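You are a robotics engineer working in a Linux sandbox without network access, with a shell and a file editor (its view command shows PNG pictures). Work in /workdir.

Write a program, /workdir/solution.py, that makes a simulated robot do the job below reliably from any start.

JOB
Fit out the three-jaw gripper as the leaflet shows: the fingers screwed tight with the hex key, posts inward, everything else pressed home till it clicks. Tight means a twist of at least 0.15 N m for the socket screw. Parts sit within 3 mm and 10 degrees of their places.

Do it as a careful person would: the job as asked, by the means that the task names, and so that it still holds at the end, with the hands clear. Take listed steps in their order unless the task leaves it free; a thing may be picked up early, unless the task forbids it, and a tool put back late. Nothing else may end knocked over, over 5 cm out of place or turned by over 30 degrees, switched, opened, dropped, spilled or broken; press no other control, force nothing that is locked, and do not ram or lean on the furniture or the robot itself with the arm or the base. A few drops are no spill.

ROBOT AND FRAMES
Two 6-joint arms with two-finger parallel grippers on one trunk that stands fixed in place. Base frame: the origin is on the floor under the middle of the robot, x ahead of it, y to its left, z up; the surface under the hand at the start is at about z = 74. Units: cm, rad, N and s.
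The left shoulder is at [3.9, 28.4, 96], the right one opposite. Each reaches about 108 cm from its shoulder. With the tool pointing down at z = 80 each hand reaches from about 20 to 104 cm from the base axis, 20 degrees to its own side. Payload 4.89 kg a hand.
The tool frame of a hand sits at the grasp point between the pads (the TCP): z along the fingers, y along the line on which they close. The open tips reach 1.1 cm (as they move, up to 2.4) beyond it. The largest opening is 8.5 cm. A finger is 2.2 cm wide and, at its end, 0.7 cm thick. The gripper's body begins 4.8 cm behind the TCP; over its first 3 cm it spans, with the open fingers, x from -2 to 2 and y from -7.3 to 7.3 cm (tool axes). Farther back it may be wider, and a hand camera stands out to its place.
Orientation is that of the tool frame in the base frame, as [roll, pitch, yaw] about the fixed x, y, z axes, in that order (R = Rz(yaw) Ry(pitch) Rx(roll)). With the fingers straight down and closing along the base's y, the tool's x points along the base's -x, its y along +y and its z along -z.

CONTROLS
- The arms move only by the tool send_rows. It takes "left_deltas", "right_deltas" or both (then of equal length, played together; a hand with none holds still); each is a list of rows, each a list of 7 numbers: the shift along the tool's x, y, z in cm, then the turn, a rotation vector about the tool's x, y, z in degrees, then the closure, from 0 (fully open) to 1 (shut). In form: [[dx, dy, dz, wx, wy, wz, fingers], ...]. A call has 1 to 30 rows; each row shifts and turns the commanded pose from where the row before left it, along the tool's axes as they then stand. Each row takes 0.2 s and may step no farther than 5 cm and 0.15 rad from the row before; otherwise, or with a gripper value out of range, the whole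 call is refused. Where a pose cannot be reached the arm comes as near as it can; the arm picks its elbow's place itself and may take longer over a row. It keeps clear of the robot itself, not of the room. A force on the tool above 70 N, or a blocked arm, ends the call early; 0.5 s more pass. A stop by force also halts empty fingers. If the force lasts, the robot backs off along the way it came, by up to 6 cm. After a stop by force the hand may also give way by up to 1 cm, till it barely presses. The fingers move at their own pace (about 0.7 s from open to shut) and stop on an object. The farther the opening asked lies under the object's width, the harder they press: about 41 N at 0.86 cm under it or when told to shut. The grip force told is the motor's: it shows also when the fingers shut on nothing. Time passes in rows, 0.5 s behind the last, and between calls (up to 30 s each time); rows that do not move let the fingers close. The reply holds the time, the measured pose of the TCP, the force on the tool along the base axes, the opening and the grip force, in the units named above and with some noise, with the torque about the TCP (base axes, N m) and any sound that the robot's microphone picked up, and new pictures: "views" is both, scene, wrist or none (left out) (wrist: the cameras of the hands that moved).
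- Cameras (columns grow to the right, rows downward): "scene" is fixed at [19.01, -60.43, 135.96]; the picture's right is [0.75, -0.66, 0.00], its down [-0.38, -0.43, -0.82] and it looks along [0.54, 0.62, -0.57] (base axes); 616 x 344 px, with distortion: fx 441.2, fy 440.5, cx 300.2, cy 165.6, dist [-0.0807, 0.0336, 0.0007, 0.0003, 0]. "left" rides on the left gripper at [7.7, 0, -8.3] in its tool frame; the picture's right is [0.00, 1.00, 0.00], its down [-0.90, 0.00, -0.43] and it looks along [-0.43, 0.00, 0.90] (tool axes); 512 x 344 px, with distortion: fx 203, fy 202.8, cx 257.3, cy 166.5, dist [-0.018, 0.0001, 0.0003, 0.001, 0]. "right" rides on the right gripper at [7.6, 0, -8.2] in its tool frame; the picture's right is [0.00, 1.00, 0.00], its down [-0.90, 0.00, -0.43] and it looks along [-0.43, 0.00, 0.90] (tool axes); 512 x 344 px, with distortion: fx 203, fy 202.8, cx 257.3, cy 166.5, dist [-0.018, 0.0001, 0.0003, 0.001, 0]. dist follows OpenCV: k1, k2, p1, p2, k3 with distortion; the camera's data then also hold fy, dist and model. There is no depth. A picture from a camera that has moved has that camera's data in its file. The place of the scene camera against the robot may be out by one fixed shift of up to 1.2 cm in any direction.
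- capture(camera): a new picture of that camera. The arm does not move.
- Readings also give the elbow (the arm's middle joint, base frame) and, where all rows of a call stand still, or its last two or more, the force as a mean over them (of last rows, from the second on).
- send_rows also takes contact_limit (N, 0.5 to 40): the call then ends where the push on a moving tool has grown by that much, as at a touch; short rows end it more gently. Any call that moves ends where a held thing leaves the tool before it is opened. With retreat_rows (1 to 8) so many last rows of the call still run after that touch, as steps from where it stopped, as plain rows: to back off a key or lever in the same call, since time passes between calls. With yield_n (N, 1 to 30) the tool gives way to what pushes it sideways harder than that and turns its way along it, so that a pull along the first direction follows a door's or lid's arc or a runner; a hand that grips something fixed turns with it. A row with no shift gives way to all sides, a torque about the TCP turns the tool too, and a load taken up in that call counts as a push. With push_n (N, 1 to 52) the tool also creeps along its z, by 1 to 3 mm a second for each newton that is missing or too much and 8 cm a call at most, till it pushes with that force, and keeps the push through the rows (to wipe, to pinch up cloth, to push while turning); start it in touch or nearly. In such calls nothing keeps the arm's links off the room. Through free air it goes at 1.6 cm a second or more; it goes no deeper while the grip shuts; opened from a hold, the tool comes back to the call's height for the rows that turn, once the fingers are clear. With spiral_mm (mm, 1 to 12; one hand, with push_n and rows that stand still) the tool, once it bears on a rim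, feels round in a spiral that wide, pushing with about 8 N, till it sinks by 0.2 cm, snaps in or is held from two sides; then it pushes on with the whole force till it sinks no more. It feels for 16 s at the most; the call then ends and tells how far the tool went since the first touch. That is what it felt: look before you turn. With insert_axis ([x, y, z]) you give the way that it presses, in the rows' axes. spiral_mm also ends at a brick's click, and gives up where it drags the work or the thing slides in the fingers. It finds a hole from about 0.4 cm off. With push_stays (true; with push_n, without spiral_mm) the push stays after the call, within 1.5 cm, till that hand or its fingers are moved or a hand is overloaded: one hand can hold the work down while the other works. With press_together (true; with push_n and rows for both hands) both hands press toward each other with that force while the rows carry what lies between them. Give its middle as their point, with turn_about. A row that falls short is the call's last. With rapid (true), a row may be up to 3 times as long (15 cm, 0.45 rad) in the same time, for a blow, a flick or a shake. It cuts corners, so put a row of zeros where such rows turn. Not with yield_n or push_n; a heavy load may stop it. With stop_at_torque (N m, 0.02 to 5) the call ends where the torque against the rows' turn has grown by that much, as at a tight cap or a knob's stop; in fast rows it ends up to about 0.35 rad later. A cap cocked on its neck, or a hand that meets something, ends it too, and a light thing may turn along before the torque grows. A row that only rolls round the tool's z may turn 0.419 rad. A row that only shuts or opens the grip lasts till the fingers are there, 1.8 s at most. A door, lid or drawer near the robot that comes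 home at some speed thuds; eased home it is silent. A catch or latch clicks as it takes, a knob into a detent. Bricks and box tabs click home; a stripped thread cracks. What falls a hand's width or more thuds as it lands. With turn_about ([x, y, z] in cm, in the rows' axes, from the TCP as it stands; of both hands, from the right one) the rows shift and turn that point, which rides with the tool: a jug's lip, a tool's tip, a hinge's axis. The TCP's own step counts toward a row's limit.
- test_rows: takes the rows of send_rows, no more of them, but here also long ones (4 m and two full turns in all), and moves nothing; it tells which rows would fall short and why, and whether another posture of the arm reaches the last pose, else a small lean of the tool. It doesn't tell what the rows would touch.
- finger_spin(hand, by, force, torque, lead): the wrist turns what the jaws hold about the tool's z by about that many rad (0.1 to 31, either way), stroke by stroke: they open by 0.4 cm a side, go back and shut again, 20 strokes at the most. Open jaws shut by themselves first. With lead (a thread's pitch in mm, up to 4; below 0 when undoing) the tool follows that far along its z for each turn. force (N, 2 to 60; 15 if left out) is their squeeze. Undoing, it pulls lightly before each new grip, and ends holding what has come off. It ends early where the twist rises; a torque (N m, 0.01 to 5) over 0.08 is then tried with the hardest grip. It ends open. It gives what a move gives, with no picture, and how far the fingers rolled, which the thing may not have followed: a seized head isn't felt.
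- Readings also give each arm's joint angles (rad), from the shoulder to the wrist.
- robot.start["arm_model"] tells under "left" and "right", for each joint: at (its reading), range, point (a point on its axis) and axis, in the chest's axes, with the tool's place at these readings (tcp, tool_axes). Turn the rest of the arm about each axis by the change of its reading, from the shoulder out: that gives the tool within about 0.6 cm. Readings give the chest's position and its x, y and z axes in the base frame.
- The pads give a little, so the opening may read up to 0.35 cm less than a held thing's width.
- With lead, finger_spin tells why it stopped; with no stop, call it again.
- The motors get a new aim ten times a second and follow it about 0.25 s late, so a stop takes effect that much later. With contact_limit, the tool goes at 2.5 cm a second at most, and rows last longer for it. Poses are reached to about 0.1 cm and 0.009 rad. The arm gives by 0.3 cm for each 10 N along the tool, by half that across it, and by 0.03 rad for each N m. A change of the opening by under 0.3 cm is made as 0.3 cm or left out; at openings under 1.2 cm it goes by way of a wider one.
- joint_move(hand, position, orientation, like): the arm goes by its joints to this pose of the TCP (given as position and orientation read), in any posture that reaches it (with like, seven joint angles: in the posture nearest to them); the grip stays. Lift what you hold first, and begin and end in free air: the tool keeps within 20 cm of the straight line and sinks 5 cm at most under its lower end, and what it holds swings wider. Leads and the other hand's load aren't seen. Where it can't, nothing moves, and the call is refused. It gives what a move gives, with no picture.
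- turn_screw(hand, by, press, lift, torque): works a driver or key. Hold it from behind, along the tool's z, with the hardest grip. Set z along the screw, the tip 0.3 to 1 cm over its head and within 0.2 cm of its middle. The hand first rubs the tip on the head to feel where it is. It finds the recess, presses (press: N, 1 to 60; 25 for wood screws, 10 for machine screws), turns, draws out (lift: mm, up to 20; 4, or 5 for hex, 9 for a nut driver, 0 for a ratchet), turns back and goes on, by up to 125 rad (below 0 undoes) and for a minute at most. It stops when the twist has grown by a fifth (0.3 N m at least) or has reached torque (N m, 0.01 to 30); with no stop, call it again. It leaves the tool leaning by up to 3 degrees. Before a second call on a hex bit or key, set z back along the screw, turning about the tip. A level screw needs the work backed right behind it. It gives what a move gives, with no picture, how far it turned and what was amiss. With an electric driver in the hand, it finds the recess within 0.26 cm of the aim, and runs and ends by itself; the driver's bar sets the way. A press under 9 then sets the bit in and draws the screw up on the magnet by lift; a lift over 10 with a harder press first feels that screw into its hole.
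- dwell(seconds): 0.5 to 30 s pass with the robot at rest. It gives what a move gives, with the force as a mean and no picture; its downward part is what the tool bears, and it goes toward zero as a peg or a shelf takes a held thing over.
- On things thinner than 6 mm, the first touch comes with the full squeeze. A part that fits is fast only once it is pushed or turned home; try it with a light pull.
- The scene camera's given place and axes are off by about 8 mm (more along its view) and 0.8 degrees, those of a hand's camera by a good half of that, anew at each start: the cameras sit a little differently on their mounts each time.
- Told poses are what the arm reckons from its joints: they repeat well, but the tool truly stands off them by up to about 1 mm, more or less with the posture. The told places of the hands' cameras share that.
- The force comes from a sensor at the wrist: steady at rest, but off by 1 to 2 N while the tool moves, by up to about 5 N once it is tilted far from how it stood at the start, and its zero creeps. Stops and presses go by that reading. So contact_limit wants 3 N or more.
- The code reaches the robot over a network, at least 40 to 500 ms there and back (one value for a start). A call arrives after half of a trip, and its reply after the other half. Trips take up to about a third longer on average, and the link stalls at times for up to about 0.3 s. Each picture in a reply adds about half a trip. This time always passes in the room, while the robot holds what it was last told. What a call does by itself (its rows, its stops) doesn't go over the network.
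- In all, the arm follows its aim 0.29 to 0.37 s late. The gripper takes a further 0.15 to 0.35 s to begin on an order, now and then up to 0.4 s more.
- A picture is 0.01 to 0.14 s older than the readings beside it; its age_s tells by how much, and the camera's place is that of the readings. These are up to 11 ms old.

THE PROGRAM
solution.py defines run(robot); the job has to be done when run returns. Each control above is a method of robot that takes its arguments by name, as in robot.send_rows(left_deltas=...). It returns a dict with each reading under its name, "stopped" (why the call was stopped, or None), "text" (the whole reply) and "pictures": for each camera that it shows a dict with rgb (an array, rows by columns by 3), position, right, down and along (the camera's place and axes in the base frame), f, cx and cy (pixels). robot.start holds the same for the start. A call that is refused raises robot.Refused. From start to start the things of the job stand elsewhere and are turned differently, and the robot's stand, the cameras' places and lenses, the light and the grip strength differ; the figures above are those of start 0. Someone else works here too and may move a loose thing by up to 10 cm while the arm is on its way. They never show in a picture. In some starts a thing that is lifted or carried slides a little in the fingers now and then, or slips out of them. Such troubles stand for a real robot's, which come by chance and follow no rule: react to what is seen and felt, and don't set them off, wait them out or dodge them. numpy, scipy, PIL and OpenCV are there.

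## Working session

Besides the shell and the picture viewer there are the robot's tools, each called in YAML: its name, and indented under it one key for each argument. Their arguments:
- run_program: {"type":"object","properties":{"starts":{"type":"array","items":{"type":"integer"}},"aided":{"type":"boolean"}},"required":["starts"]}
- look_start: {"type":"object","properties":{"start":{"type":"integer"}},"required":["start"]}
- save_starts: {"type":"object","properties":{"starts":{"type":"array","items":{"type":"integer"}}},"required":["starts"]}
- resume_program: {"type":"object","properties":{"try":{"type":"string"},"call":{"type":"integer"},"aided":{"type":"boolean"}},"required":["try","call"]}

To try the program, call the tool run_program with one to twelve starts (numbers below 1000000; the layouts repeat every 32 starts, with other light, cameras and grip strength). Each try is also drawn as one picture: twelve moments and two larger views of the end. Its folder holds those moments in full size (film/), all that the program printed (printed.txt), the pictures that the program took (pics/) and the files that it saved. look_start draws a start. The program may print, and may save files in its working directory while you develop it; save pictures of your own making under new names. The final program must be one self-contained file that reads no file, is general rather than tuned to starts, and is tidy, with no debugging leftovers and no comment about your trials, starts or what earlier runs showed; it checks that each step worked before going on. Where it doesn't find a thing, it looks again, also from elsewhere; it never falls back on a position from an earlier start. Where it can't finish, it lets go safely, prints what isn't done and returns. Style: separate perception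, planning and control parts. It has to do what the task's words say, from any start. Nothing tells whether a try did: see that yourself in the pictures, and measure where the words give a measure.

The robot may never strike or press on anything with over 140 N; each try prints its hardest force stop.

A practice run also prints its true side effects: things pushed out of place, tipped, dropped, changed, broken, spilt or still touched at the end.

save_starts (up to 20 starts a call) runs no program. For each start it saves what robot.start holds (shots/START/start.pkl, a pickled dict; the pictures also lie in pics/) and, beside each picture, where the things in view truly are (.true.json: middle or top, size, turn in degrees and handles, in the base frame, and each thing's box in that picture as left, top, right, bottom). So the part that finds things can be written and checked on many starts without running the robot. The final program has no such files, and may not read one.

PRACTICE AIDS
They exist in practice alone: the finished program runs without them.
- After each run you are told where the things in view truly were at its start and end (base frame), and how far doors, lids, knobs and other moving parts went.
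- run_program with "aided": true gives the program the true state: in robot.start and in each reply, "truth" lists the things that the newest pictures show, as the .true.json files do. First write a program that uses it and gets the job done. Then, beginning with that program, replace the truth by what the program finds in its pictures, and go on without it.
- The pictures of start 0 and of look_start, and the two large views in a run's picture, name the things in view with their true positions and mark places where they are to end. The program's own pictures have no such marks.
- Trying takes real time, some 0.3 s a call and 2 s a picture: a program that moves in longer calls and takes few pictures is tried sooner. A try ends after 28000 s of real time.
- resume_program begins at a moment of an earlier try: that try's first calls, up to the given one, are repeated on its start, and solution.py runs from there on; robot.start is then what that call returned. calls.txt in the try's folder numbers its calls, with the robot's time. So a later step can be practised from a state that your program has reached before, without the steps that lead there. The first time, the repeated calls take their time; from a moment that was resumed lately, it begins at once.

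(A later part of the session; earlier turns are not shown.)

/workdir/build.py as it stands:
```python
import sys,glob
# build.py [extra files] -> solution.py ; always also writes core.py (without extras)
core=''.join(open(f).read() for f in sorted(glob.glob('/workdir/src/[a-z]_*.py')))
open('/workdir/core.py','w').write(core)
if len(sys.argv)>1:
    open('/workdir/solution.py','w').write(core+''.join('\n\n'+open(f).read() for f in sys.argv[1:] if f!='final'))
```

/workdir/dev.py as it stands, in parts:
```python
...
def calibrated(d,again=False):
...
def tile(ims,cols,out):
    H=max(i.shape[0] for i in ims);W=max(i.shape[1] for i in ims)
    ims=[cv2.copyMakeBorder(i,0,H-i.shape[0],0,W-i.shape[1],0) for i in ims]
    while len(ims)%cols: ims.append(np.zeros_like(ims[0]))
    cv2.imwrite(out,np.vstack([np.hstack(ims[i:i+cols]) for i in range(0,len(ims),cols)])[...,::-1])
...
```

```bash
cd /workdir && cat src/c_plan.py src/d_control.py src/x_rec.py src/x_collect.py dev.py t_det.py
```

```text
# ======================================================================
# Planning
# ======================================================================

def free_yaw(hand, position):
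    """The tool's yaw at which the wrist is in the middle of its roll."""
    reach = position[:2] - vec(6, 42 * SIDE[hand])
    return heading(reach) + SIDE[hand] * np.degrees(np.arcsin(13.6 / max(norm(reach), 20)))


def lean_and_yaw(hand, pose):
    """A pose's orientation as a lean from the vertical and a yaw within the wrist's roll."""
    z = pose.R[:, 2]
    lean = unit(np.cross(-UP, z)) * np.degrees(np.arccos(np.clip(-z[2], -1, 1)))
    middle = free_yaw(hand, pose.p)
    return lean, middle + wrap(heading(-turn(-lean) @ pose.R[:, 0]) - middle)


def poses_between(hand, start, end, step):
    """Poses a row apart; the yaw goes the way round that the wrist can follow."""
    a, b = (np.r_[pose.p, *lean_and_yaw(hand, pose)] for pose in (start, end))
    d = b - a
    only_rolls = norm(d[:3]) < 0.1 and norm(d[3:6]) < 0.3
    turning = norm(d[3:6]) + abs(d[6])
    count = max(1, int(np.ceil(max(norm(d[:3]) / step, turning / (22 if only_rolls else 8.4)) - 1e-6)))
    states = [a + d * (i + 1) / count for i in range(count)]
    return [Pose(s[:3], turn(s[3:6]) @ tool(s[6])) for s in states]


def rows_along(hand, path, step):
    rows, last = [], path[0]
    for start, end in zip(path, path[1:]):
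        for pose in poses_between(hand, start, end, step):
            change = last.inverse() @ pose
            row = np.r_[change.p, turn_vector(change.R)]
            if abs(row[5]) > 8.5:
                row[:5] = 0
            rows.append(row)
            last = last @ Pose(row[:3], turn(row[3:]))
    return rows


# ======================================================================
# Control
# ======================================================================

class Hands:
    """Moves the two hands along paths of poses and keeps track of what they were told."""

    def __init__(self, robot):
        self.robot, self.reply, self.clicks = robot, robot.start, 0
        self.aim = {hand: self.pose(hand) for hand in SIDE}
        self.opening = {hand: 0.0 if self.squeeze(hand) > 10 else self.gap(hand) for hand in SIDE}
        self.mount = {hand: Pose(CAMERA_MOUNT.p, CAMERA_MOUNT.R) for hand in SIDE}

    def pose(self, hand):
        R = Rotation.from_euler("xyz", self.reply[hand + "_orientation"]).as_matrix()
        return Pose(self.reply[hand + "_position"], R)

    def gap(self, hand):
        return float(np.clip(self.reply[hand + "_finger_gap"], 0, FULL_GAP))

    def squeeze(self, hand):
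        return self.reply[hand + "_gripper_force"]

    def force(self, hand):
        return vec(*self.reply[hand + "_wrist_force"])

    def twist(self, hand):
        return self.reply[hand + "_torque"][2]

    def send(self, rows, views="none", **options):
        """Plays six-number rows at the present openings; tells why they were stopped, if so."""
        count = max(map(len, rows.values()))
        deltas = {}
        for hand, own in rows.items():
            closure = float(np.clip(1 - self.opening[hand] / FULL_GAP, 0, 1))
            own = list(own) + [np.zeros(6)] * (count - len(own))
            deltas[hand + "_deltas"] = [[*map(float, row), closure] for row in own]
        for first in range(0, count, 30):
            piece = {name: own[first:first + 30] for name, own in deltas.items()}
            self.reply = self.robot.send_rows(**piece, **options, views=views if first + 30 >= count else "none")
            self.clicks += "snap" in str(self.reply.get("heard"))
            if self.reply["stopped"]:
                break
        return self.reply["stopped"]

    def move(self, paths, step=4.5, **options):
        rows = {hand: rows_along(hand, [self.aim[hand], *path], step) for hand, path in paths.items()}
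        stopped = self.send(rows, **options)
        for hand, path in paths.items():
            self.aim[hand] = self.reckon_aim(hand, path[-1], bool(stopped) or "push_n" in options)
        return stopped

    def reckon_aim(self, hand, goal, cut_short):
        """Where the commanded pose now lies: at the goal, unless the readings say otherwise."""
        now = self.pose(hand)
        error = now.p - goal.p
        p = goal.p + np.where(np.abs(error) > 0.12, error, 0.25 * error)
        if cut_short:
            p[2] = now.p[2]
        return Pose(p, now.R if norm(turn_vector(now.R.T @ goal.R)) > 0.5 else goal.R)

    def go(self, hand, *path, **options):
        return self.move({hand: path}, **options)

    def shift(self, hand, shift, **options):
        return self.go(hand, self.aim[hand].shifted(shift), **options)

    def set_gap(self, hand, gap):
        self.opening[hand] = gap
        self.send({hand: [np.zeros(6)]})
        return self.gap(hand)

    def views(self):
        return [View(picture, hand, self.pose(hand), self.mount[hand], self.gap(hand))
                for hand, picture in self.reply["pictures"].items() if hand in SIDE]

    def look(self, paths):
        """Moves, lets the hands come to rest, and gives what their cameras see."""
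        resting = {hand: [*path, path[-1], path[-1]] for hand, path in paths.items()}
        if self.move(resting, views="wrist"):
            raise Failed("the arm was stopped on its way")
        return [view for view in self.views() if view.hand in paths]
import pickle, time, traceback
LOG = open('log.txt', 'w')
def log(*a): print(*a, file=LOG, flush=True)
class Recorder:
    def __init__(s, robot):
        s.r = robot; s.start = robot.start; s.Refused = robot.Refused; s.n = 0; s.tag = ''; s.file = open('data.pkl', 'wb'); s.npic = 0
        s.keep(robot.start); s.truth = robot.start.get('truth')
    def keep(s, r):
        if r.get('pictures'):
            pickle.dump((s.tag, s.n, r), s.file); s.file.flush(); s.npic += 1
            s.truth = r.get('truth')
    def __getattr__(s, name):
        def call(**kw):
            r = getattr(s.r, name)(**kw); s.n += 1
            hs = [h for h in SIDE if h + '_deltas' in kw or kw.get('hand') == h]
            opt = {k: v for k, v in kw.items() if not k.endswith('_deltas') and v != 'none'}
            t = f"#{s.n} {name if name != 'send_rows' else ''} t={r.get('clock')} {opt}"
            for h in hs:
                if h + '_position' in r:
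                    R = Rotation.from_euler('xyz', r[h + '_orientation']).as_matrix(); le, ya = lean_and_yaw(h, Pose(r[h + '_position'], R))
                    t += f" | {h[0]}[{len(kw.get(h + '_deltas', []))}] {r[h + '_position']} lean{np.round(le[:2], 1).tolist()} yaw{ya:.1f} F{r[h + '_wrist_force']} Tz{r[h + '_torque'][2]} g{r[h + '_finger_gap']}/{r[h + '_gripper_force']}"
            extra = [l[:230] for l in r.get('text', '').split('\n') if not l.startswith(('stops so far', 'clock', 'left', 'right', 'chest', 'picture')) and l.strip()]
            if r.get('pictures'): t += f' PIC{s.npic}'
            log(t, ('\n      >> ' + ' / '.join(extra)) if extra else '')
            s.keep(r)
            return r
        return call
def run(robot):
    robot = Recorder(robot); H = Hands(robot); t0 = time.time()
    try:
        truth = list(robot.start['truth'])
        fx, sc = find_fixture(H.views()); log('fixture', fx.p, sc); hub = fx.p * vec(1, 1, 0)
        park = {h: Pose(hub + vec(-12, 33 * SIDE[h], 97), tool()) for h in SIDE}
        robot.tag = 'survey'
        def note():
            for t in robot.truth or []:
                if not any(u['name'] == t['name'] and norm(vec(*u['centre']) - t['centre']) < 0.5 for u in truth): truth.append(t)
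        for dx, dy, pitch in ((-14, 34, -10), (5, 34, 0), (5, 14, 0), (-14, 14, -10)):
            H.look({h: [Pose(hub + vec(dx, dy * SIDE[h], 95), tool(0, pitch))] for h in SIDE}); note()
        for h in SIDE:
            robot.tag = 'calib'; V = []
            H.move({h: [Pose(hub + UP * 93, tool(90 * SIDE[h]))], OTHER[h]: [park[OTHER[h]]]} if h == 'left' else {h: [Pose(hub + vec(-6, -20, 95), tool(-90)), Pose(hub + UP * 93, tool(-90))], 'left': [park['left'], park['left']]})
            for y in (90, 0, -90, -179):
                V += H.look({h: [Pose(hub + UP * 86.5, tool(y * SIDE[h]))]}); note()
            f, ok = calibrate(V, fx); log(h, f.p, heading(f.R[:, 0]), ok, H.mount[h].p)
            H.go(h, Pose(hub + vec(0, 5 * SIDE[h], 95), tool(-90 * SIDE[h])), park[h])
        parts = [t for t in truth if not any(w in t['name'] for w in ('holder', 'leaflet', 'box')) and t['centre'][2] < 80 and max(t['size']) < 11]
        log([t['name'] for t in truth])
        key = [vec(*t['centre'][:2]) for t in parts if 'key' in t['name']]
        for h in SIDE:
            mine = [t for t in parts if (t['centre'][1] > hub[1]) == (h == 'left')]
            while mine:
                t = min(mine, key=lambda t: norm(vec(*t['centre']) - H.aim[h].p)); mine.remove(t)
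                c = vec(*t['centre']); yaw = wrap(t['yaw']); yaw = yaw if abs(yaw) < 90 else wrap(yaw + 180)
                z = 84.5
                if norm(c[:2] - hub[:2]) < 12: z = 86
                if key and norm(c[:2] - key[0]) < 9: z = 91
                roll = 12 if c[1] - hub[1] > 35 else 0
                Q = Pose([c[0], c[1], z], turn(X, roll) @ tool(yaw)); Q.p -= Q.R[:, 2] * (z - 75) * vec(1, 1, 0)
                H.opening[h] = 3.5; robot.tag = 'close ' + t['name']
                H.look({h: [H.aim[h].at_height(max(89, H.aim[h].p[2])), Q.at_height(max(z, 89)), Q]})
            H.go(h, H.aim[h].at_height(92), park[h])
    except Exception:
        log(traceback.format_exc())
    log('real', time.time() - t0)
from core import *
import pickle,glob,os,time,sys
def records(d):
    f=open(d+'/data.pkl','rb'); o=[]
    while True:
        try: o.append(pickle.load(f))
        except EOFError: return o
def load(d,mount=None):
    mount=mount or {h:Pose(CAMERA_MOUNT.p,CAMERA_MOUNT.R) for h in SIDE}; V=[]
    for i,(tag,n,r) in enumerate(records(d)):
        for h in SIDE:
            if h in r['pictures']:
                P=Pose(r[h+'_position'],Rotation.from_euler('xyz',r[h+'_orientation']).as_matrix())
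                v=View(r['pictures'][h],h,P,mount[h],float(np.clip(r[h+'_finger_gap'],0,8.5))); v.tag=tag; v.i=i; v.n=n; v.truth=r.get('truth'); v.told=r['pictures'][h]['position']
                o=OTHER[h]; v.other=Pose(r[o+'_position'],Rotation.from_euler('xyz',r[o+'_orientation']).as_matrix()); v.ogap=r[o+'_finger_gap']; V.append(v)
    return V,mount
def calibrated(d,again=False):
    V,mount=load(d); c=d+'/cal.pkl'
    if again or not os.path.exists(c):
        fx,sc=find_fixture([v for v in V if v.i==0]); F={}; OK={}
        for h in SIDE:
            F[h],OK[h]=calibrate([v for v in V if v.hand==h and (v.tag=='calib' or v.tag=='survey' and v.i in (3,4))],fx)
        pickle.dump(({h:(F[h].p,F[h].R,mount[h].p,mount[h].R,OK[h]) for h in SIDE}),open(c,'wb'))
    C=pickle.load(open(c,'rb'))
    for h in SIDE: mount[h].p,mount[h].R=C[h][2:4]
    return V,{h:Pose(*C[h][:2]) for h in SIDE},mount,{h:C[h][4] for h in SIDE}
def truths(V):
    T=[]
    for v in V:
        for t in v.truth or []:
            if not any(u['name']==t['name'] and norm(vec(*u['centre'])-t['centre'])<0.5 for u in T): T.append(t)
    return T
DIRS=sorted(glob.glob('runs/01[56]_*'),key=lambda d:int(d.split('start')[1]))
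def tile(ims,cols,out):
    H=max(i.shape[0] for i in ims);W=max(i.shape[1] for i in ims)
    ims=[cv2.copyMakeBorder(i,0,H-i.shape[0],0,W-i.shape[1],0) for i in ims]
    while len(ims)%cols: ims.append(np.zeros_like(ims[0]))
    cv2.imwrite(out,np.vstack([np.hstack(ims[i:i+cols]) for i in range(0,len(ims),cols)])[...,::-1])
def patch(v,P,r=30,s=3,text='',lines=(),img=None,gain=1):
    u=v.project(vec(*P)); im=np.clip((v.rgb if img is None else img)*gain,0,255).astype('u1')
    M=np.array([[-s,0,s*(u[0]+r)],[0,-s,s*(u[1]+r)]]); o=cv2.warpAffine(im,M,(int(2*r*s),int(2*r*s)),flags=cv2.INTER_CUBIC)
    for sol,col in lines:
        for so in sol:
            q=v.project(so.corners())@M[:,:2].T+M[:,2]
            cv2.polylines(o,[cv2.convexHull(np.round(q*16).astype('i4'))],True,col,1,cv2.LINE_AA,4)
    cv2.putText(o,text,(2,11),0,0.4,(0,255,255),1); return o
from dev import *
WANT={KEY:1,BLUE:1,RED:1,PUSHER:1,PAD:3,FINGER:3,PIN:3,SCREW:3}
NAME={'key':KEY,'blue':BLUE,'red':RED,'pusher':PUSHER,'pad':PAD,'finger':FINGER,'pin':PIN,'screw':SCREW}
def kind_of(t):
    w=t['name'].split(); return NAME.get(w[-1]) or (NAME.get(w[0]) if w[-1]=='coupling' else None)
def err(p,T):
    t=min([t for t in T if kind_of(t) is p.kind],key=lambda t:norm(vec(*t['centre'])-p.pose.p))
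    e=p.pose.p-t['centre']; y=wrap(heading(-p.axis if p.kind.lies else p.pose.R[:,0])-t['yaw'])
    if p.kind in (PIN,KEY): y=wrap(2*y)/2
    if p.kind is PAD: y=0
    if p.kind is SCREW and abs(abs(y)-60)<7: y=abs(y)-60
    return e,y,t
def setup(d):
    V,F,M,OK=calibrated(d); S=[v for v in V if v.tag=='survey']; B=Bench(F,S)
    return V,B,[Look(v,B) for v in V if v.tag in('survey','calib')]
if __name__=='__main__':
  for d in DIRS:
    if sys.argv[1:] and d.split('start')[1] not in sys.argv[1:]: continue
    t0=time.time(); V,B,L=setup(d); T=truths(V); t1=time.time()
    P=find_parts(L,B,WANT); le=B.frame.inverse()@B.leaflet[1].pose
    print(d[-7:],'t %.1f %.1f'%(t1-t0,time.time()-t1),len(P),' '.join(f'{p.kind.name[:3]}{p.quality:.2f}' for p in P))
    print('        rejected:',' '.join(f'{p.kind.name[:3]}{p.quality:.2f}@{B.frame.local(p.pose.p)[:2].round().astype(int)}' for p in DEBUG if p not in P and p.quality>0)); DEBUG.clear()
    for p in P:
        e,y,t=err(p,T)
        if norm(e)>0.25 or abs(y)>8: print('     ',p.kind.name,B.frame.local(p.pose.p).round(1),'q%.2f'%p.quality,e.round(2),round(y),t['tilt'],round(np.degrees(np.arccos(p.axis[2]))))
```

```bash
cd /workdir && cat lib1.py && ls runs runs/* | head -120 && cat o1.txt o2.txt
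```

```text
import numpy as np, cv2, pickle
from scipy.spatial.transform import Rotation as Rot
DOWN=np.array([[-1.,0,0],[0,1,0],[0,0,-1]])
def Rz(a): return Rot.from_rotvec([0,0,np.radians(a)]).as_matrix()
def Ry(a): return Rot.from_rotvec([0,np.radians(a),0]).as_matrix()
def Rx(a): return Rot.from_rotvec([np.radians(a),0,0]).as_matrix()
def tool(yaw=0,pitch=0,roll=0): return Rz(yaw)@Ry(-pitch)@Rx(roll)@DOWN
def wrap(a): return (a+180)%360-180
CAMP=np.array([7.65,0,-8.25]); CAMA=np.array([-0.43,0,0.903]); UP=np.array([0,0,1.])
SIDE={'left':1,'right':-1}; OTHER={'left':'right','right':'left'}
LOG=open('log.txt','w')
def log(*a): print(*a,file=LOG,flush=True)
def clo(gap): return float(np.clip(1-gap/8.5,0,1))
class Ctl:
    def __init__(s,robot):
        s.r=robot; s.last=robot.start; s.grip={h:(1. if s.last[h+'_gripper_force']>10 else clo(s.last[h+'_finger_gap'])) for h in SIDE}; s.cmd={h:s.pose(h) for h in SIDE}; s.D=[]
    def pose(s,h):
        return np.array(s.last[h+'_position'],float),Rot.from_euler('xyz',s.last[h+'_orientation']).as_matrix()
    def rows(s,h,way,step,ang):
        p,R=s.cmd[h]; rows=[]
        for (q,Q) in way:
            q=np.array(q,float)
            rv=Rot.from_matrix(R.T@Q).as_rotvec()
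            n=max(1,int(np.ceil(max(np.linalg.norm(q-p)/step,np.linalg.norm(rv)/ang)-1e-6)))
            d=(q-p)/n
            for i in range(n):
                rows.append([float(x) for x in list(R.T@d)+list(np.degrees(rv/n))+[s.grip[h]]])
                R=R@Rot.from_rotvec(rv/n).as_matrix()
            p=q
        return rows
    def show(s,tag,hs):
        r=s.last
        for h in hs:
            p,R=s.pose(h);q,Q=s.cmd[h]
            log(tag,h[0],'p',np.round(p,2).tolist(),'e',np.round(p-q,2).tolist(),round(np.degrees(Rot.from_matrix(R.T@Q).magnitude()),2),'F',r[h+'_wrist_force'],'gap',r[h+'_finger_gap'],r[h+'_gripper_force'],'t',r['clock'])
        extra=[l for l in r['text'].split('\n') if not l.startswith(('stops so far','clock','left_','right_','chest','left joints','right joints'))]
        extra=[e.replace('the commanded pose now lies on the row\'s line, as far along as the tool got','').replace('the force on the tool changed by as much as was asked','touch') for e in extra]
        odd={k:v for k,v in r.items() if k not in ('text','pictures','truth','stopped','clock') and not k.startswith('chest') and not k.endswith(('position','orientation','wrist_force','torque','finger_gap','gripper_force','joint angles','elbow','mean force',"z of"))}
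        if extra: log('    >>',extra)
    def move(s,ways,step=4.5,ang=0.14,views='none',tag='',**kw):
        rows={h:s.rows(h,w,step,ang) for h,w in ways.items()}
        n=max(map(len,rows.values()))
        for h in rows: rows[h]+=[[0]*6+[s.grip[h]]]*(n-len(rows[h]))
        for i in range(0,n,30):
            s.last=s.r.send_rows(**{h+'_deltas':r[i:i+30] for h,r in rows.items()},views=views if i+30>=n else 'none',**kw)
            if s.last['stopped']: break
        for h,w in ways.items(): s.cmd[h]=(np.array(w[-1][0],float),w[-1][1])
        s.show(tag,ways)
        for h in ways:
            p=s.pose(h)[0]; q,Q=s.cmd[h]
            if s.last['stopped'] or 'push_n' in kw: s.cmd[h]=(np.r_[q[:2],p[2]],Q) if 'spiral_mm' not in kw else (p,Q)
            else: s.cmd[h]=(np.where(abs(p-q)>0.12,p,q+0.25*(p-q)),Q)
        if views!='none': s.D.append((tag,s.last))
        return s.last
    def go(s,h,q,Q=None,**kw): return s.move({h:[(q,s.cmd[h][1] if Q is None else Q)]},**kw)
    def rel(s,h,d,**kw): return s.go(h,s.cmd[h][0]+np.array(d),**kw)
    def jaw(s,h,gap,**kw):
        s.grip[h]=clo(gap); return s.move({h:[s.cmd[h]]},tag='jaw',**kw)
    def snap(s,h,tag=''):
        r=s.r.capture(camera=h); d=dict(s.last); d['pictures']=r['pictures']; d['truth']=r.get('truth'); s.D.append((tag,d)); return r
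    def save(s): pickle.dump(s.D,open('data.pkl','wb'))
    def truth(s,name,near):
        c=[t for t in s.D[-1][1]['truth'] if name in t['name']]
        t=min(c,key=lambda t:np.linalg.norm(np.array(t['centre'][:2])-near[:2])) if c else None
        if t: log('  truth',t['name'],t['centre'],t['yaw'],t['tilt'])
        return t
def yaws(a,b):
    n=max(1,int(np.ceil(abs(b-a)/90))); return [a+(b-a)*(i+1)/n for i in range(n)]
M=np.array([40,0,97.])
def vpose(h,yaw): return Rx(-45*SIDE[h])@tool(yaw)
def pick_hand(c,A,centre,yaw,L,hold_from,deep,zaxis,dia,inspect=False):
    """A takes the part from hold_from cm (from head) on; B then takes deep cm of the head"""
    B=OTHER[A]; a=Rz(yaw)@[1,0,0]; head=np.array([centre[0],centre[1],74+zaxis])-a*L/2
    ty=wrap(yaw) if abs(wrap(yaw))<=90 else wrap(yaw+180); Q=tool(ty)
    p=head+a*(hold_from+1.1); p[2]=76.5
    c.grip[A]=clo(dia+1.4)
    c.move({A:[(np.r_[c.cmd[A][0][:2],95],tool()),(p+UP*15,Q),(p+UP*4,Q)],B:[([40,35*SIDE[B],100],tool())]},views='wrist',tag='above')
    c.go(A,p,step=1,tag='down'); c.jaw(A,0,views='wrist')
    hA=Q.T@(head-p); aA=Q.T@a
    zB=vpose(B,0)[:,2]
    QA=[vpose(A,y) for y in (90,-90)]; QA=max(QA,key=lambda q:(q@aA)@zB); QB=vpose(B,0)
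    pA=M-QA@hA; pB=M+zB*(deep-2.4)
    c.grip[B]=clo(dia+1.6)
    c.move({A:[(p+UP*3,Q),(p+UP*16,Q),(pA-QA[:,2]*3,QA),(pA,QA)]},views='wrist',tag='present')
    c.move({B:[(pB-zB*10,QB),(pB-zB*3.5,QB)]},views='wrist',tag='near')
    c.go(B,pB,step=1,tag='reach'); c.jaw(B,0,views='wrist'); c.jaw(A,dia+1.5)
    c.go(A,pA-QA[:,2]*3-zB*-1,views='wrist',tag='left it'); c.snap(B,'inB')
    if inspect:
        T=M+zB*1.8; cam=T-QA[:,2]*14
        Qi=QA
        sx=1 if QA[:,0]@zB>0 else -1
        c.move({A:[(pA-QA[:,2]*7,QA)]}); c.jaw(A,8.5)
        c.move({A:[(T-QA@(CAMP+CAMA*13),QA)]},views='wrist',tag='inspect')
    c.move({A:[(pA-QA[:,2]*10,QA),([40,35*SIDE[A],100],tool())]},tag='park')
    return B
FX=np.array([52.5,-3.0,0])

def sync(c,h): c.cmd[h]=(c.pose(h)[0],c.cmd[h][1])
def top_press(c,h,top,Q,forces=(10,20,35)):
    c.go(h,top+UP*(2.4+0.6),Q,tag='over top'); c.jaw(h,0)
    c.rel(h,[0,0,-1.5],step=0.15,contact_limit=3,tag='touch top')
    for f in forces: c.move({h:[c.cmd[h]]*4},push_n=f,tag=f'top{f}')
    c.rel(h,[0,0,4],Q=Q,views='wrist',tag='off'); sync(c,h)
def insert(c,B,hole,tip,name,yaw=0,forces=(8,15,25,35),gap=3):
    Q=tool(yaw)
    c.move({B:[(hole+UP*(tip+6),Q),(hole+UP*(tip+0.5),Q)]},views='wrist',tag='over'); c.truth(name,hole)
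    c.rel(B,[0,0,-3.0],step=0.15,contact_limit=4,tag='probe')
    log('depth',hole[2]+tip-c.pose(B)[0][2])
    for f in forces:
        c.move({B:[c.cmd[B]]*4},push_n=f,tag=f'push{f}'); log('depth',round(hole[2]+tip-c.pose(B)[0][2],2))
    c.jaw(B,gap); c.rel(B,[0,0,4],Q=Q,views='wrist');c.truth(name,hole); sync(c,B)
runs:
002_start1
004_start0
005_start27
006_start27
007_start27
008_start27
009_start27
010_start27
011_start27
012_start27
013_start27
014_start27
015_start0
015_start4
015_start6
016_start10
016_start12
016_start15
016_start16
016_start18
016_start19
016_start20
016_start21
016_start29
016_start7
016_start8
016_start9

runs/002_start1:
pics

runs/004_start0:
calls.txt
film
film.png
pics
printed.txt
solution.py

runs/005_start27:
calls.txt
data.pkl
film
film.png
pics
printed.txt
solution.py

runs/006_start27:
calls.txt
film
film.png
pics
printed.txt
solution.py

runs/007_start27:
calls.txt
data.pkl
film
film.png
log.txt
pics
printed.txt
solution.py

runs/008_start27:
calls.txt
data.pkl
film
film.png
log.txt
pics
printed.txt
solution.py

runs/009_start27:
calls.txt
data.pkl
film
film.png
log.txt
pics
printed.txt
solution.py

runs/010_start27:
calls.txt
data.pkl
film
film.png
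log.txt
pics
printed.txt
solution.py

runs/011_start27:
calls.txt
data.pkl
film
film.png
log.txt
pics
printed.txt
solution.py

runs/012_start27:
calls.txt
data.pkl
film
film.png
log.txt
pics
printed.txt
solution.py

runs/013_start27:
calls.txt
data.pkl
_start0 t 1.7 7.8 16 key0.56 blu0.33 red0.47 pad0.62 pad0.62 pus0.59 pad0.56 fin0.48 fin0.48 fin0.47 pin0.37 pin0.36 pin0.31 scr0.39 scr0.33 scr0.32
        rejected: key0.56@[  3 -23] fin0.02@[10 32] fin0.14@[-13 -24]
_start4 t 1.7 8.7 16 key0.50 blu0.36 red0.04 pus0.61 pad0.56 pad0.56 pad0.55 fin0.45 fin0.43 fin0.30 pin0.38 pin0.38 pin0.35 scr0.39 scr0.36 scr0.35
        rejected: key0.50@[-14 -26] pin0.19@[-14   6] scr0.00@[-13 -23]
      red coupling [-16.2   7.    0.8] q0.04 [-1.75  0.8   0.  ] -114 90 90
_start6 t 1.6 8.5 16 key0.50 blu0.34 red0.53 pad0.61 pad0.55 pad0.54 pus0.51 fin0.53 fin0.52 fin0.49 pin0.47 pin0.41 pin0.40 scr0.35 scr0.31 scr0.22
        rejected: key0.49@[-16 -31] fin0.08@[  5 -24] scr0.19@[0 7] scr0.07@[ -4 -14]
      screw [-8.1 -6.4  1.4] q0.31 [0.25 0.15 0.06] 13 81 83
      screw [-5.5  4.   1.4] q0.22 [-5.45 -3.92  0.06] -104 81 83
_start7 t 1.4 7.9 16 key0.54 blu0.03 red0.42 pad0.60 pad0.58 pus0.58 pad0.57 fin0.56 fin0.55 fin0.49 pin0.39 pin0.29 pin0.26 scr0.42 scr0.38 scr0.34
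        rejected: key0.54@[-16 -27] fin0.09@[ 8 33] fin0.27@[  2 -25] pin0.18@[-2  9] scr0.03@[-2  8]
      blue coupling [ 9.3 33.8  0.8] q0.03 [ 1.33 -0.15  0.  ] -86 90 90
      pin [ 7.6 34.3  0.5] q0.26 [6.77 2.13 0.  ] 81 90 90
_start8 t 1.4 7.9 16 key0.50 blu0.27 red0.44 pad0.60 pad0.60 pad0.57 pus0.41 fin0.49 fin0.47 fin0.35 pin0.39 pin0.35 pin0.25 scr0.42 scr0.40 scr0.34
        rejected: key0.50@[ -2 -22] key0.03@[-27 -42] fin0.01@[ -2 -12] fin0.02@[16 29]
      pin [-12.3   7.1   0.6] q0.39 [-0.07  0.01  0.1 ] 89 90 90
      pin [ 4.3 -9.1  0.7] q0.25 [ 0.09 -0.07 -0.15] -47 109 90
_start9 t 1.4 8.2 16 key0.56 blu0.04 red0.43 pad0.63 pad0.59 pus0.58 pad0.57 fin0.51 fin0.49 fin0.45 pin0.42 pin0.33 pin0.32 scr0.39 scr0.36 scr0.35
        rejected: key0.55@[ -9 -35] fin0.01@[ 9 36] fin0.44@[ -1 -26] fin0.00@[ -7 -12] fin0.00@[  0 -12] pin0.25@[ -7 -12]
      blue coupling [ -8.6 -13.3   0.8] q0.04 [-0.86 -1.27  0.  ] -109 90 90
      pin [  1.2 -11.2   0.5] q0.32 [0.02 0.01 0.  ] -90 90 90
start10 t 1.5 7.7 16 key0.52 blu0.37 red0.47 pad0.60 pad0.60 pus0.57 pad0.53 fin0.51 fin0.49 fin0.43 pin0.37 pin0.37 pin0.35 scr0.40 scr0.37 scr0.35
        rejected: key0.51@[ -3 -33] fin0.16@[-18 -20] fin0.09@[  0 -22] fin0.00@[16 28]
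      screw [3.5 8.6 1. ] q0.37 [-0.09 -0.02  0.07] -176 102 102
start12 t 1.4 7.7 15 key0.53 blu0.42 red0.50 pus0.61 pad0.61 pad0.54 fin0.58 fin0.56 fin0.54 pin0.51 pin0.48 pin0.40 scr0.41 scr0.40 scr0.24
        rejected: key0.28@[  4 -37] pus0.36@[-11 -33] fin0.16@[-18 -22] fin0.01@[ 9 23] scr0.15@[-5  4]
      pusher [-14.9  -4.6   1.2] q0.61 [ 0.02 -0.06  0.  ] 89 90 90
start15 t 1.6 8.1 16 key0.56 blu0.36 red0.44 pad0.63 pad0.63 pad0.63 pus0.59 fin0.57 fin0.57 fin0.52 pin0.42 pin0.37 pin0.33 scr0.42 scr0.37 scr0.32
        rejected: key0.56@[  6 -32] fin0.25@[-11 -20] scr0.20@[1 8]
start16 t 1.7 8.9 16 key0.51 blu0.40 red0.21 pad0.59 pad0.58 pus0.57 pad0.53 fin0.44 fin0.41 fin0.40 pin0.43 pin0.43 pin0.40 scr0.38 scr0.33 scr0.24
        rejected: key0.37@[ -1 -33] fin0.01@[-16  20] fin0.00@[-17  14] fin0.08@[-21 -26] pin0.37@[-5 26] scr0.08@[-5  4] scr0.04@[  1 -30] scr0.11@[ 23 -42]
      red coupling [-6.8 25.9  0.9] q0.21 [-0.97  0.07  0.1 ] 50 90 90
      screw [ 7.7 -2.5  1. ] q0.24 [-0.04  0.02  0.04] -110 103 105
start18 t 1.6 7.8 16 key0.52 blu0.31 red0.49 pus0.62 pad0.62 pad0.57 pad0.57 fin0.57 fin0.54 fin0.53 pin0.41 pin0.39 pin0.33 scr0.42 scr0.40 scr0.38
        rejected: key0.01@[-26 -30] key0.04@[-26  -8] key0.51@[-15 -34] fin0.03@[  5 -28]
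      screw [7.2 5.9 1. ] q0.38 [ 0.02 -0.12 -0.11] 107 115 110
start19 t 1.5 9.1 16 key0.24 blu0.30 red0.41 pad0.63 pad0.62 pad0.61 pus0.56 fin0.56 fin0.51 fin0.50 pin0.38 pin0.34 pin0.33 scr0.42 scr0.39 scr0.37
        rejected: key0.01@[ -8 -22] fin0.22@[-17 -17] scr0.08@[ -8 -21] scr0.06@[ -6 -24] scr0.07@[2 9]
      key [-10.8 -24.4   5.5] q0.24 [-1.34 -0.71  0.  ] 9 0 0
      red coupling [2.  8.8 1.1] q0.41 [0.01 0.02 0.04] 133 101 94
start20 t 1.5 8.0 16 key0.57 blu0.40 red0.47 pad0.62 pad0.61 pus0.60 pad0.58 fin0.58 fin0.57 fin0.53 pin0.39 pin0.32 pin0.13 scr0.45 scr0.40 scr0.36
        rejected: key0.56@[ -2 -40] fin0.53@[  1 -28] fin0.24@[  8 -11]
      pin [ 1.2 -8.6  1. ] q0.13 [-0.01  0.09  0.04] 56 60 68
      screw [ 9.4 -2.4  0.5] q0.45 [-0.    0.07  0.01] 93 81 83
start21 t 1.4 8.6 16 key0.53 blu0.29 red0.42 pad0.59 pad0.58 pad0.54 pus0.52 fin0.50 fin0.47 fin0.45 pin0.50 pin0.49 pin0.39 scr0.39 scr0.36 scr0.34
        rejected: fin0.03@[ 7 13] fin0.40@[-20 -20] fin0.00@[-4 10] scr0.14@[-10 -13] scr0.15@[-5  4]
      screw [ 1.4 -8.1  1.1] q0.39 [0.13 0.18 0.14] 180 110 109
start29 t 1.5 8.7 16 key0.50 blu0.40 red0.47 pad0.62 pad0.60 pad0.59 pus0.54 fin0.58 fin0.56 fin0.53 pin0.48 pin0.47 pin0.42 scr0.36 scr0.36 scr0.22
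        rejected: fin0.01@[-5 15] fin0.02@[-17  13] fin0.29@[  2 -33] scr0.10@[  3 -10] scr0.11@[ 23 -41]
      screw [2.6 7.1 1.4] q0.22 [ 0.27 -0.4   0.06] 176 81 83
```

View /workdir/start0/pics/000_scene.png

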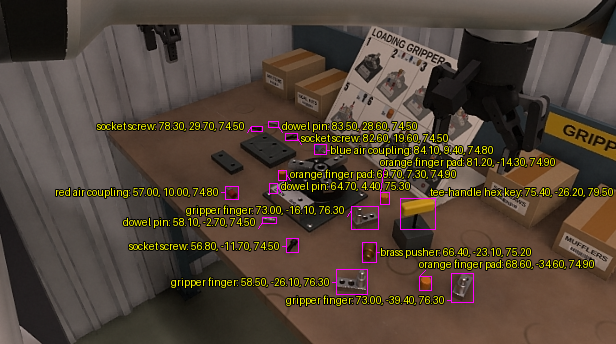

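```bash
cd /workdir && mkdir -p dev_src && mv src/x_*.py dev_src/ && python3 build.py && python3 - <<'E'
from dev import *
V,F,M,OK=calibrated('runs/016_start20')
print([(v.i,v.hand,v.tag) for v in V])
sel=[v for v in V if v.tag=='calib'][:2]+[v for v in V if v.tag.startswith('close')][:4]
tile([np.clip(v.rgb*1.2,0,255).astype('u1') for v in sel],3,'v/a.png')
E
cat runs/014_start27/solution.py | tail -70; cat runs/014_start27/log.txt | tail -60 | cut -c1-220
```

```text
[(0, 'left', ''), (0, 'right', ''), (1, 'left', 'survey'), (1, 'right', 'survey'), (2, 'left', 'survey'), (2, 'right', 'survey'), (3, 'left', 'survey'), (3, 'right', 'survey'), (4, 'left', 'survey'), (4, 'right', 'survey'), (5, 'left', 'calib'), (6, 'left', 'calib'), (7, 'left', 'calib'), (8, 'left', 'calib'), (9, 'right', 'calib'), (10, 'right', 'calib'), (11, 'right', 'calib'), (12, 'right', 'calib'), (13, 'left', 'close socket screw'), (14, 'left', 'close blue air coupling'), (15, 'left', 'close socket screw'), (16, 'left', 'close dowel pin'), (17, 'left', 'close dowel pin'), (18, 'left', 'close red air coupling'), (19, 'right', 'close tee-handle hex key'), (20, 'right', 'close gripper finger'), (21, 'right', 'close orange finger pad'), (22, 'right', 'close brass pusher'), (23, 'right', 'close orange finger pad'), (24, 'right', 'close orange finger pad'), (25, 'right', 'close gripper finger'), (26, 'right', 'close dowel pin'), (27, 'right', 'close gripper finger'), (28, 'right', 'close socket screw')]
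        t=min(c,key=lambda t:np.linalg.norm(np.array(t['centre'][:2])-near[:2])) if c else None
        if t: log('  truth',t['name'],t['centre'],t['yaw'],t['tilt'])
        return t
def yaws(a,b):
    n=max(1,int(np.ceil(abs(b-a)/90))); return [a+(b-a)*(i+1)/n for i in range(n)]
M=np.array([40,0,97.])
def vpose(h,yaw): return Rx(-45*SIDE[h])@tool(yaw)
def pick_hand(c,A,centre,yaw,L,hold_from,deep,zaxis,dia,inspect=False):
    """A takes the part from hold_from cm (from head) on; B then takes deep cm of the head"""
    B=OTHER[A]; a=Rz(yaw)@[1,0,0]; head=np.array([centre[0],centre[1],74+zaxis])-a*L/2
    ty=wrap(yaw) if abs(wrap(yaw))<=90 else wrap(yaw+180); Q=tool(ty)
    p=head+a*(hold_from+1.1); p[2]=76.5
    c.grip[A]=clo(dia+1.4)
    c.move({A:[(np.r_[c.cmd[A][0][:2],95],tool()),(p+UP*15,Q),(p+UP*4,Q)],B:[([40,35*SIDE[B],100],tool())]},views='wrist',tag='above')
    c.go(A,p,step=1,tag='down'); c.jaw(A,0,views='wrist')
    hA=Q.T@(head-p); aA=Q.T@a
    zB=vpose(B,0)[:,2]
    QA=[vpose(A,y) for y in (90,-90)]; QA=max(QA,key=lambda q:(q@aA)@zB); QB=vpose(B,0)
    pA=M-QA@hA; pB=M+zB*(deep-2.4)
    c.grip[B]=clo(dia+1.6)
    c.move({A:[(p+UP*3,Q),(p+UP*16,Q),(pA-QA[:,2]*3,QA),(pA,QA)]},views='wrist',tag='present')
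    c.move({B:[(pB-zB*10,QB),(pB-zB*3.5,QB)]},views='wrist',tag='near')
    c.go(B,pB,step=1,tag='reach'); c.jaw(B,0,views='wrist'); c.jaw(A,dia+1.5)
    c.go(A,pA-QA[:,2]*3-zB*-1,views='wrist',tag='left it'); c.snap(B,'inB')
    if inspect:
        T=M+zB*1.8; cam=T-QA[:,2]*14
        Qi=QA
        sx=1 if QA[:,0]@zB>0 else -1
        c.move({A:[(pA-QA[:,2]*7,QA)]}); c.jaw(A,8.5)
        c.move({A:[(T-QA@(CAMP+CAMA*13),QA)]},views='wrist',tag='inspect')
    c.move({A:[(pA-QA[:,2]*10,QA),([40,35*SIDE[A],100],tool())]},tag='park')
    return B
FX=np.array([52.5,-3.0,0])

def sync(c,h): c.cmd[h]=(c.pose(h)[0],c.cmd[h][1])
def top_press(c,h,top,Q,forces=(10,20,35)):
    c.go(h,top+UP*(2.4+0.6),Q,tag='over top'); c.jaw(h,0)
    c.rel(h,[0,0,-1.5],step=0.15,contact_limit=3,tag='touch top')
    for f in forces: c.move({h:[c.cmd[h]]*4},push_n=f,tag=f'top{f}')
    c.rel(h,[0,0,4],Q=Q,views='wrist',tag='off'); sync(c,h)
def insert(c,B,hole,tip,name,yaw=0,forces=(8,15,25,35),gap=3):
    Q=tool(yaw)
    c.move({B:[(hole+UP*(tip+6),Q),(hole+UP*(tip+0.5),Q)]},views='wrist',tag='over'); c.truth(name,hole)
    c.rel(B,[0,0,-3.0],step=0.15,contact_limit=4,tag='probe')
    log('depth',hole[2]+tip-c.pose(B)[0][2])
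    for f in forces:
        c.move({B:[c.cmd[B]]*4},push_n=f,tag=f'push{f}'); log('depth',round(hole[2]+tip-c.pose(B)[0][2],2))
    c.jaw(B,gap); c.rel(B,[0,0,4],Q=Q,views='wrist');c.truth(name,hole); sync(c,B)
def run(robot):
    c=Ctl(robot); h='right'; sh=np.array([49.48,-8.26,0]); off=np.array([-0.12,0,0])
    try:
        def at(yaw,z): return (sh+UP*z-tool(yaw)@off,tool(yaw))
        def rows(rr,tag,**kw):
            c.last=robot.send_rows(right_deltas=[r+[1] for r in rr],turn_about=off.tolist()[:2]+[10.3],**kw); c.cmd[h]=c.pose(h)
            R=c.pose(h)[1]; y=np.degrees(np.arctan2(-R[1,0],-R[0,0]))
            log(tag,'yaw',round(y,1),c.last['right_position'],'F',c.last['right_wrist_force'],'T',c.last['right_torque'],c.last['right_finger_gap'],c.last['clock'],(c.last['stopped'] or '')[:200],c.last.get('heard')); return y
        def state():
            c.snap(h); c.truth('screw',sh)
        c.move({h:[at(80,95.2),at(175,95.2)]})
        c.go(h,*at(175,93.6),step=0.2,contact_limit=5,tag='touch')
        for i in range(12):
            y=rows([[0,0,0,0,0,300/13]]*13,'fwd',stop_at_torque=0.08,push_n=4)
            if c.last['stopped']: break
            rows([[0,0,-0.9,0,0,0],[0]*6]+[[0,0,0,0,0,-300/13]]*13+[[0]*6]+[[0,0,0.3,0,0,0]]*4,'back',contact_limit=4)
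        state()
        for i in range(14):
            rows([[0,0,0,0,0,2]]*2,'slow')
            if abs(c.last['right_torque'][2])>0.5: break
        state()
    finally: c.save()
 r p [49.61, -8.34, 95.15] e [0.01, -0.07, -0.05] 0.28 F [0.2, -0.2, -0.7] gap 2.0 37.3 t 147.6
touch r p [49.57, -8.27, 93.96] e [-0.03, 0.0, 0.36] 0.27 F [0.5, 1.3, 0.5] gap 2.0 36.5 t 150.2
    >> ['stopped in row 8 (right hand): touch; ']
fwd yaw -125.0 [49.51, -8.17, 93.86] F [-2.2, 0.1, 1.1] T [0.07, 0.26, 0.02] 2.0 154.2  None
back yaw 175.0 [49.55, -8.26, 93.85] F [-0.1, -1.0, 2.0] T [0.12, 0.14, 0.02] 2.0 159.4 stopped in row 20 (right hand): the force on the tool changed by as much as was asked; the commanded pose now lies on the row's line
fwd yaw -125.2 [49.47, -8.16, 93.76] F [-1.4, 0.3, 4.3] T [0.01, 0.24, 0.02] 2.0 163.3  None
back yaw 175.0 [49.6, -8.26, 93.75] F [-0.2, 0.5, 0.7] T [-0.1, 0.16, 0.02] 2.0 168.5 stopped in row 20 (right hand): the force on the tool changed by as much as was asked; the commanded pose now lies on the row's line, 
fwd yaw -125.3 [49.56, -8.19, 93.65] F [-1.8, 0.0, 4.2] T [-0.14, 0.24, 0.02] 2.0 172.5  None
back yaw 174.8 [49.56, -8.32, 93.64] F [-0.3, 0.2, 0.5] T [0.04, 0.03, 0.02] 2.0 177.6 stopped in row 20 (right hand): the force on the tool changed by as much as was asked; the commanded pose now lies on the row's line,
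fwd yaw -125.3 [49.51, -8.16, 93.55] F [-1.8, 0.5, 3.7] T [-0.06, 0.23, 0.02] 2.0 181.7  None
back yaw -125.5 [49.55, -8.18, 93.56] F [0.2, -0.1, 0.0] T [-0.01, 0.04, 0.03] 2.0 183.1 stopped in row 2 (right hand): the force on the tool changed by as much as was asked; the commanded pose now lies on the row's line
fwd yaw -151.5 [49.58, -8.19, 93.55] F [0.5, 0.2, 3.4] T [-0.2, 0.0, 0.02] 2.0 184.5  None
back yaw -151.4 [49.58, -8.21, 93.58] F [-0.3, 0.4, 0.8] T [-0.07, -0.09, 0.02] 2.0 185.8 stopped in row 2 (right hand): the force on the tool changed by as much as was asked; the commanded pose now lies on the row's lin
fwd yaw -151.4 [49.59, -8.21, 93.58] F [0.0, 0.4, -0.1] T [-0.11, -0.08, 0.02] 2.0 186.9  None
back yaw 148.6 [49.61, -8.31, 93.54] F [-0.3, 0.0, 0.9] T [-0.07, -0.09, 0.03] 2.0 192.3 stopped in row 20 (right hand): the force on the tool changed by as much as was asked; the commanded pose now lies on the row's lin
fwd yaw -151.5 [49.58, -8.19, 93.42] F [0.1, -0.1, 2.3] T [-0.09, 0.06, 0.02] 2.0 196.3  None
back yaw 148.5 [49.61, -8.31, 93.43] F [1.0, 0.2, 0.0] T [-0.05, 0.08, 0.02] 2.0 201.4 stopped in row 20 (right hand): the force on the tool changed by as much as was asked; the commanded pose now lies on the row's line,
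fwd yaw -151.6 [49.62, -8.21, 93.32] F [0.1, -0.7, 3.3] T [-0.01, 0.04, 0.02] 2.0 205.5  None
back yaw 148.3 [49.57, -8.32, 93.34] F [1.0, 0.2, 0.8] T [-0.03, -0.01, 0.02] 2.0 210.7 stopped in row 20 (right hand): the force on the tool changed by as much as was asked; the commanded pose now lies on the row's line
fwd yaw -151.6 [49.57, -8.19, 93.22] F [0.3, -0.1, 3.9] T [-0.07, -0.03, 0.02] 2.0 214.8  None
back yaw -151.8 [49.54, -8.2, 93.22] F [0.9, 0.0, 0.2] T [0.01, 0.05, 0.02] 2.0 216.1 stopped in row 2 (right hand): the force on the tool changed by as much as was asked; the commanded pose now lies on the row's line, a
fwd yaw -151.8 [49.55, -8.2, 93.22] F [0.8, 0.0, 0.7] T [0.02, 0.08, 0.02] 2.0 217.3  None
back yaw 147.9 [49.6, -8.31, 93.23] F [0.9, 0.3, 1.1] T [-0.08, 0.05, 0.02] 2.0 222.6 stopped in row 20 (right hand): the force on the tool changed by as much as was asked; the commanded pose now lies on the row's line, 
fwd yaw 107.1 [49.48, -8.35, 93.21] F [1.2, 0.1, 0.7] T [0.03, 0.04, -0.16] 2.0 224.2 stopped in row 4 (right hand): the torque grew by the amount asked; the commanded pose is now the measured one None
  truth socket screw [49.5, -8.3, 81.9] 129.0 0
slow yaw 103.5 [49.47, -8.35, 93.21] F [0.5, 0.1, -0.3] T [-0.04, 0.07, 0.02] 2.0 226.0  None
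slow yaw 99.6 [49.47, -8.35, 93.21] F [0.3, 0.0, 0.2] T [0.0, 0.05, 0.02] 2.0 227.3  None
slow yaw 95.7 [49.46, -8.35, 93.21] F [0.2, 0.1, 0.4] T [-0.02, 0.05, 0.01] 2.0 228.6  None
slow yaw 91.7 [49.46, -8.35, 93.21] F [0.3, 0.4, 0.1] T [-0.08, 0.06, 0.03] 2.0 230.0  None
slow yaw 87.9 [49.45, -8.36, 93.21] F [0.3, -0.2, -0.2] T [0.06, 0.03, 0.42] 2.0 231.5  None
slow yaw 83.7 [49.44, -8.36, 93.21] F [-0.3, 0.1, 1.7] T [-0.2, -0.06, 0.48] 2.0 232.9  None
slow yaw 79.7 [49.44, -8.36, 93.21] F [0.8, -0.3, 0.0] T [-0.2, 0.05, 0.51] 2.0 234.2  None
  truth socket screw [49.5, -8.3, 81.9] 119.0 0
```

View /workdir/v/a.png

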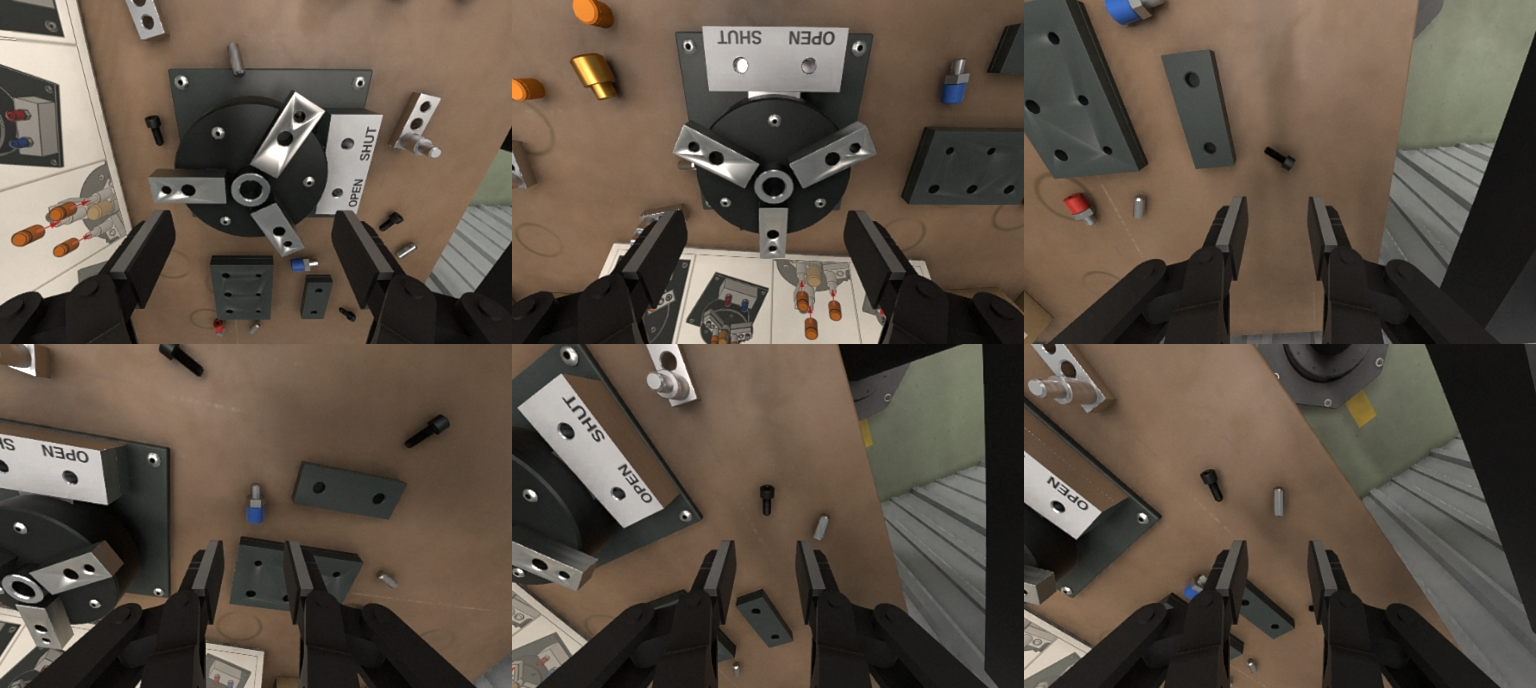

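```bash
cd /workdir && grep -n -i -B3 -A6 "spiral\|felt\|feel" runs/0{07,08,09,10,11,12}_start27/log.txt | cut -c1-330 | sed 's/runs\///' | head -90
```

```text
(no output)
```

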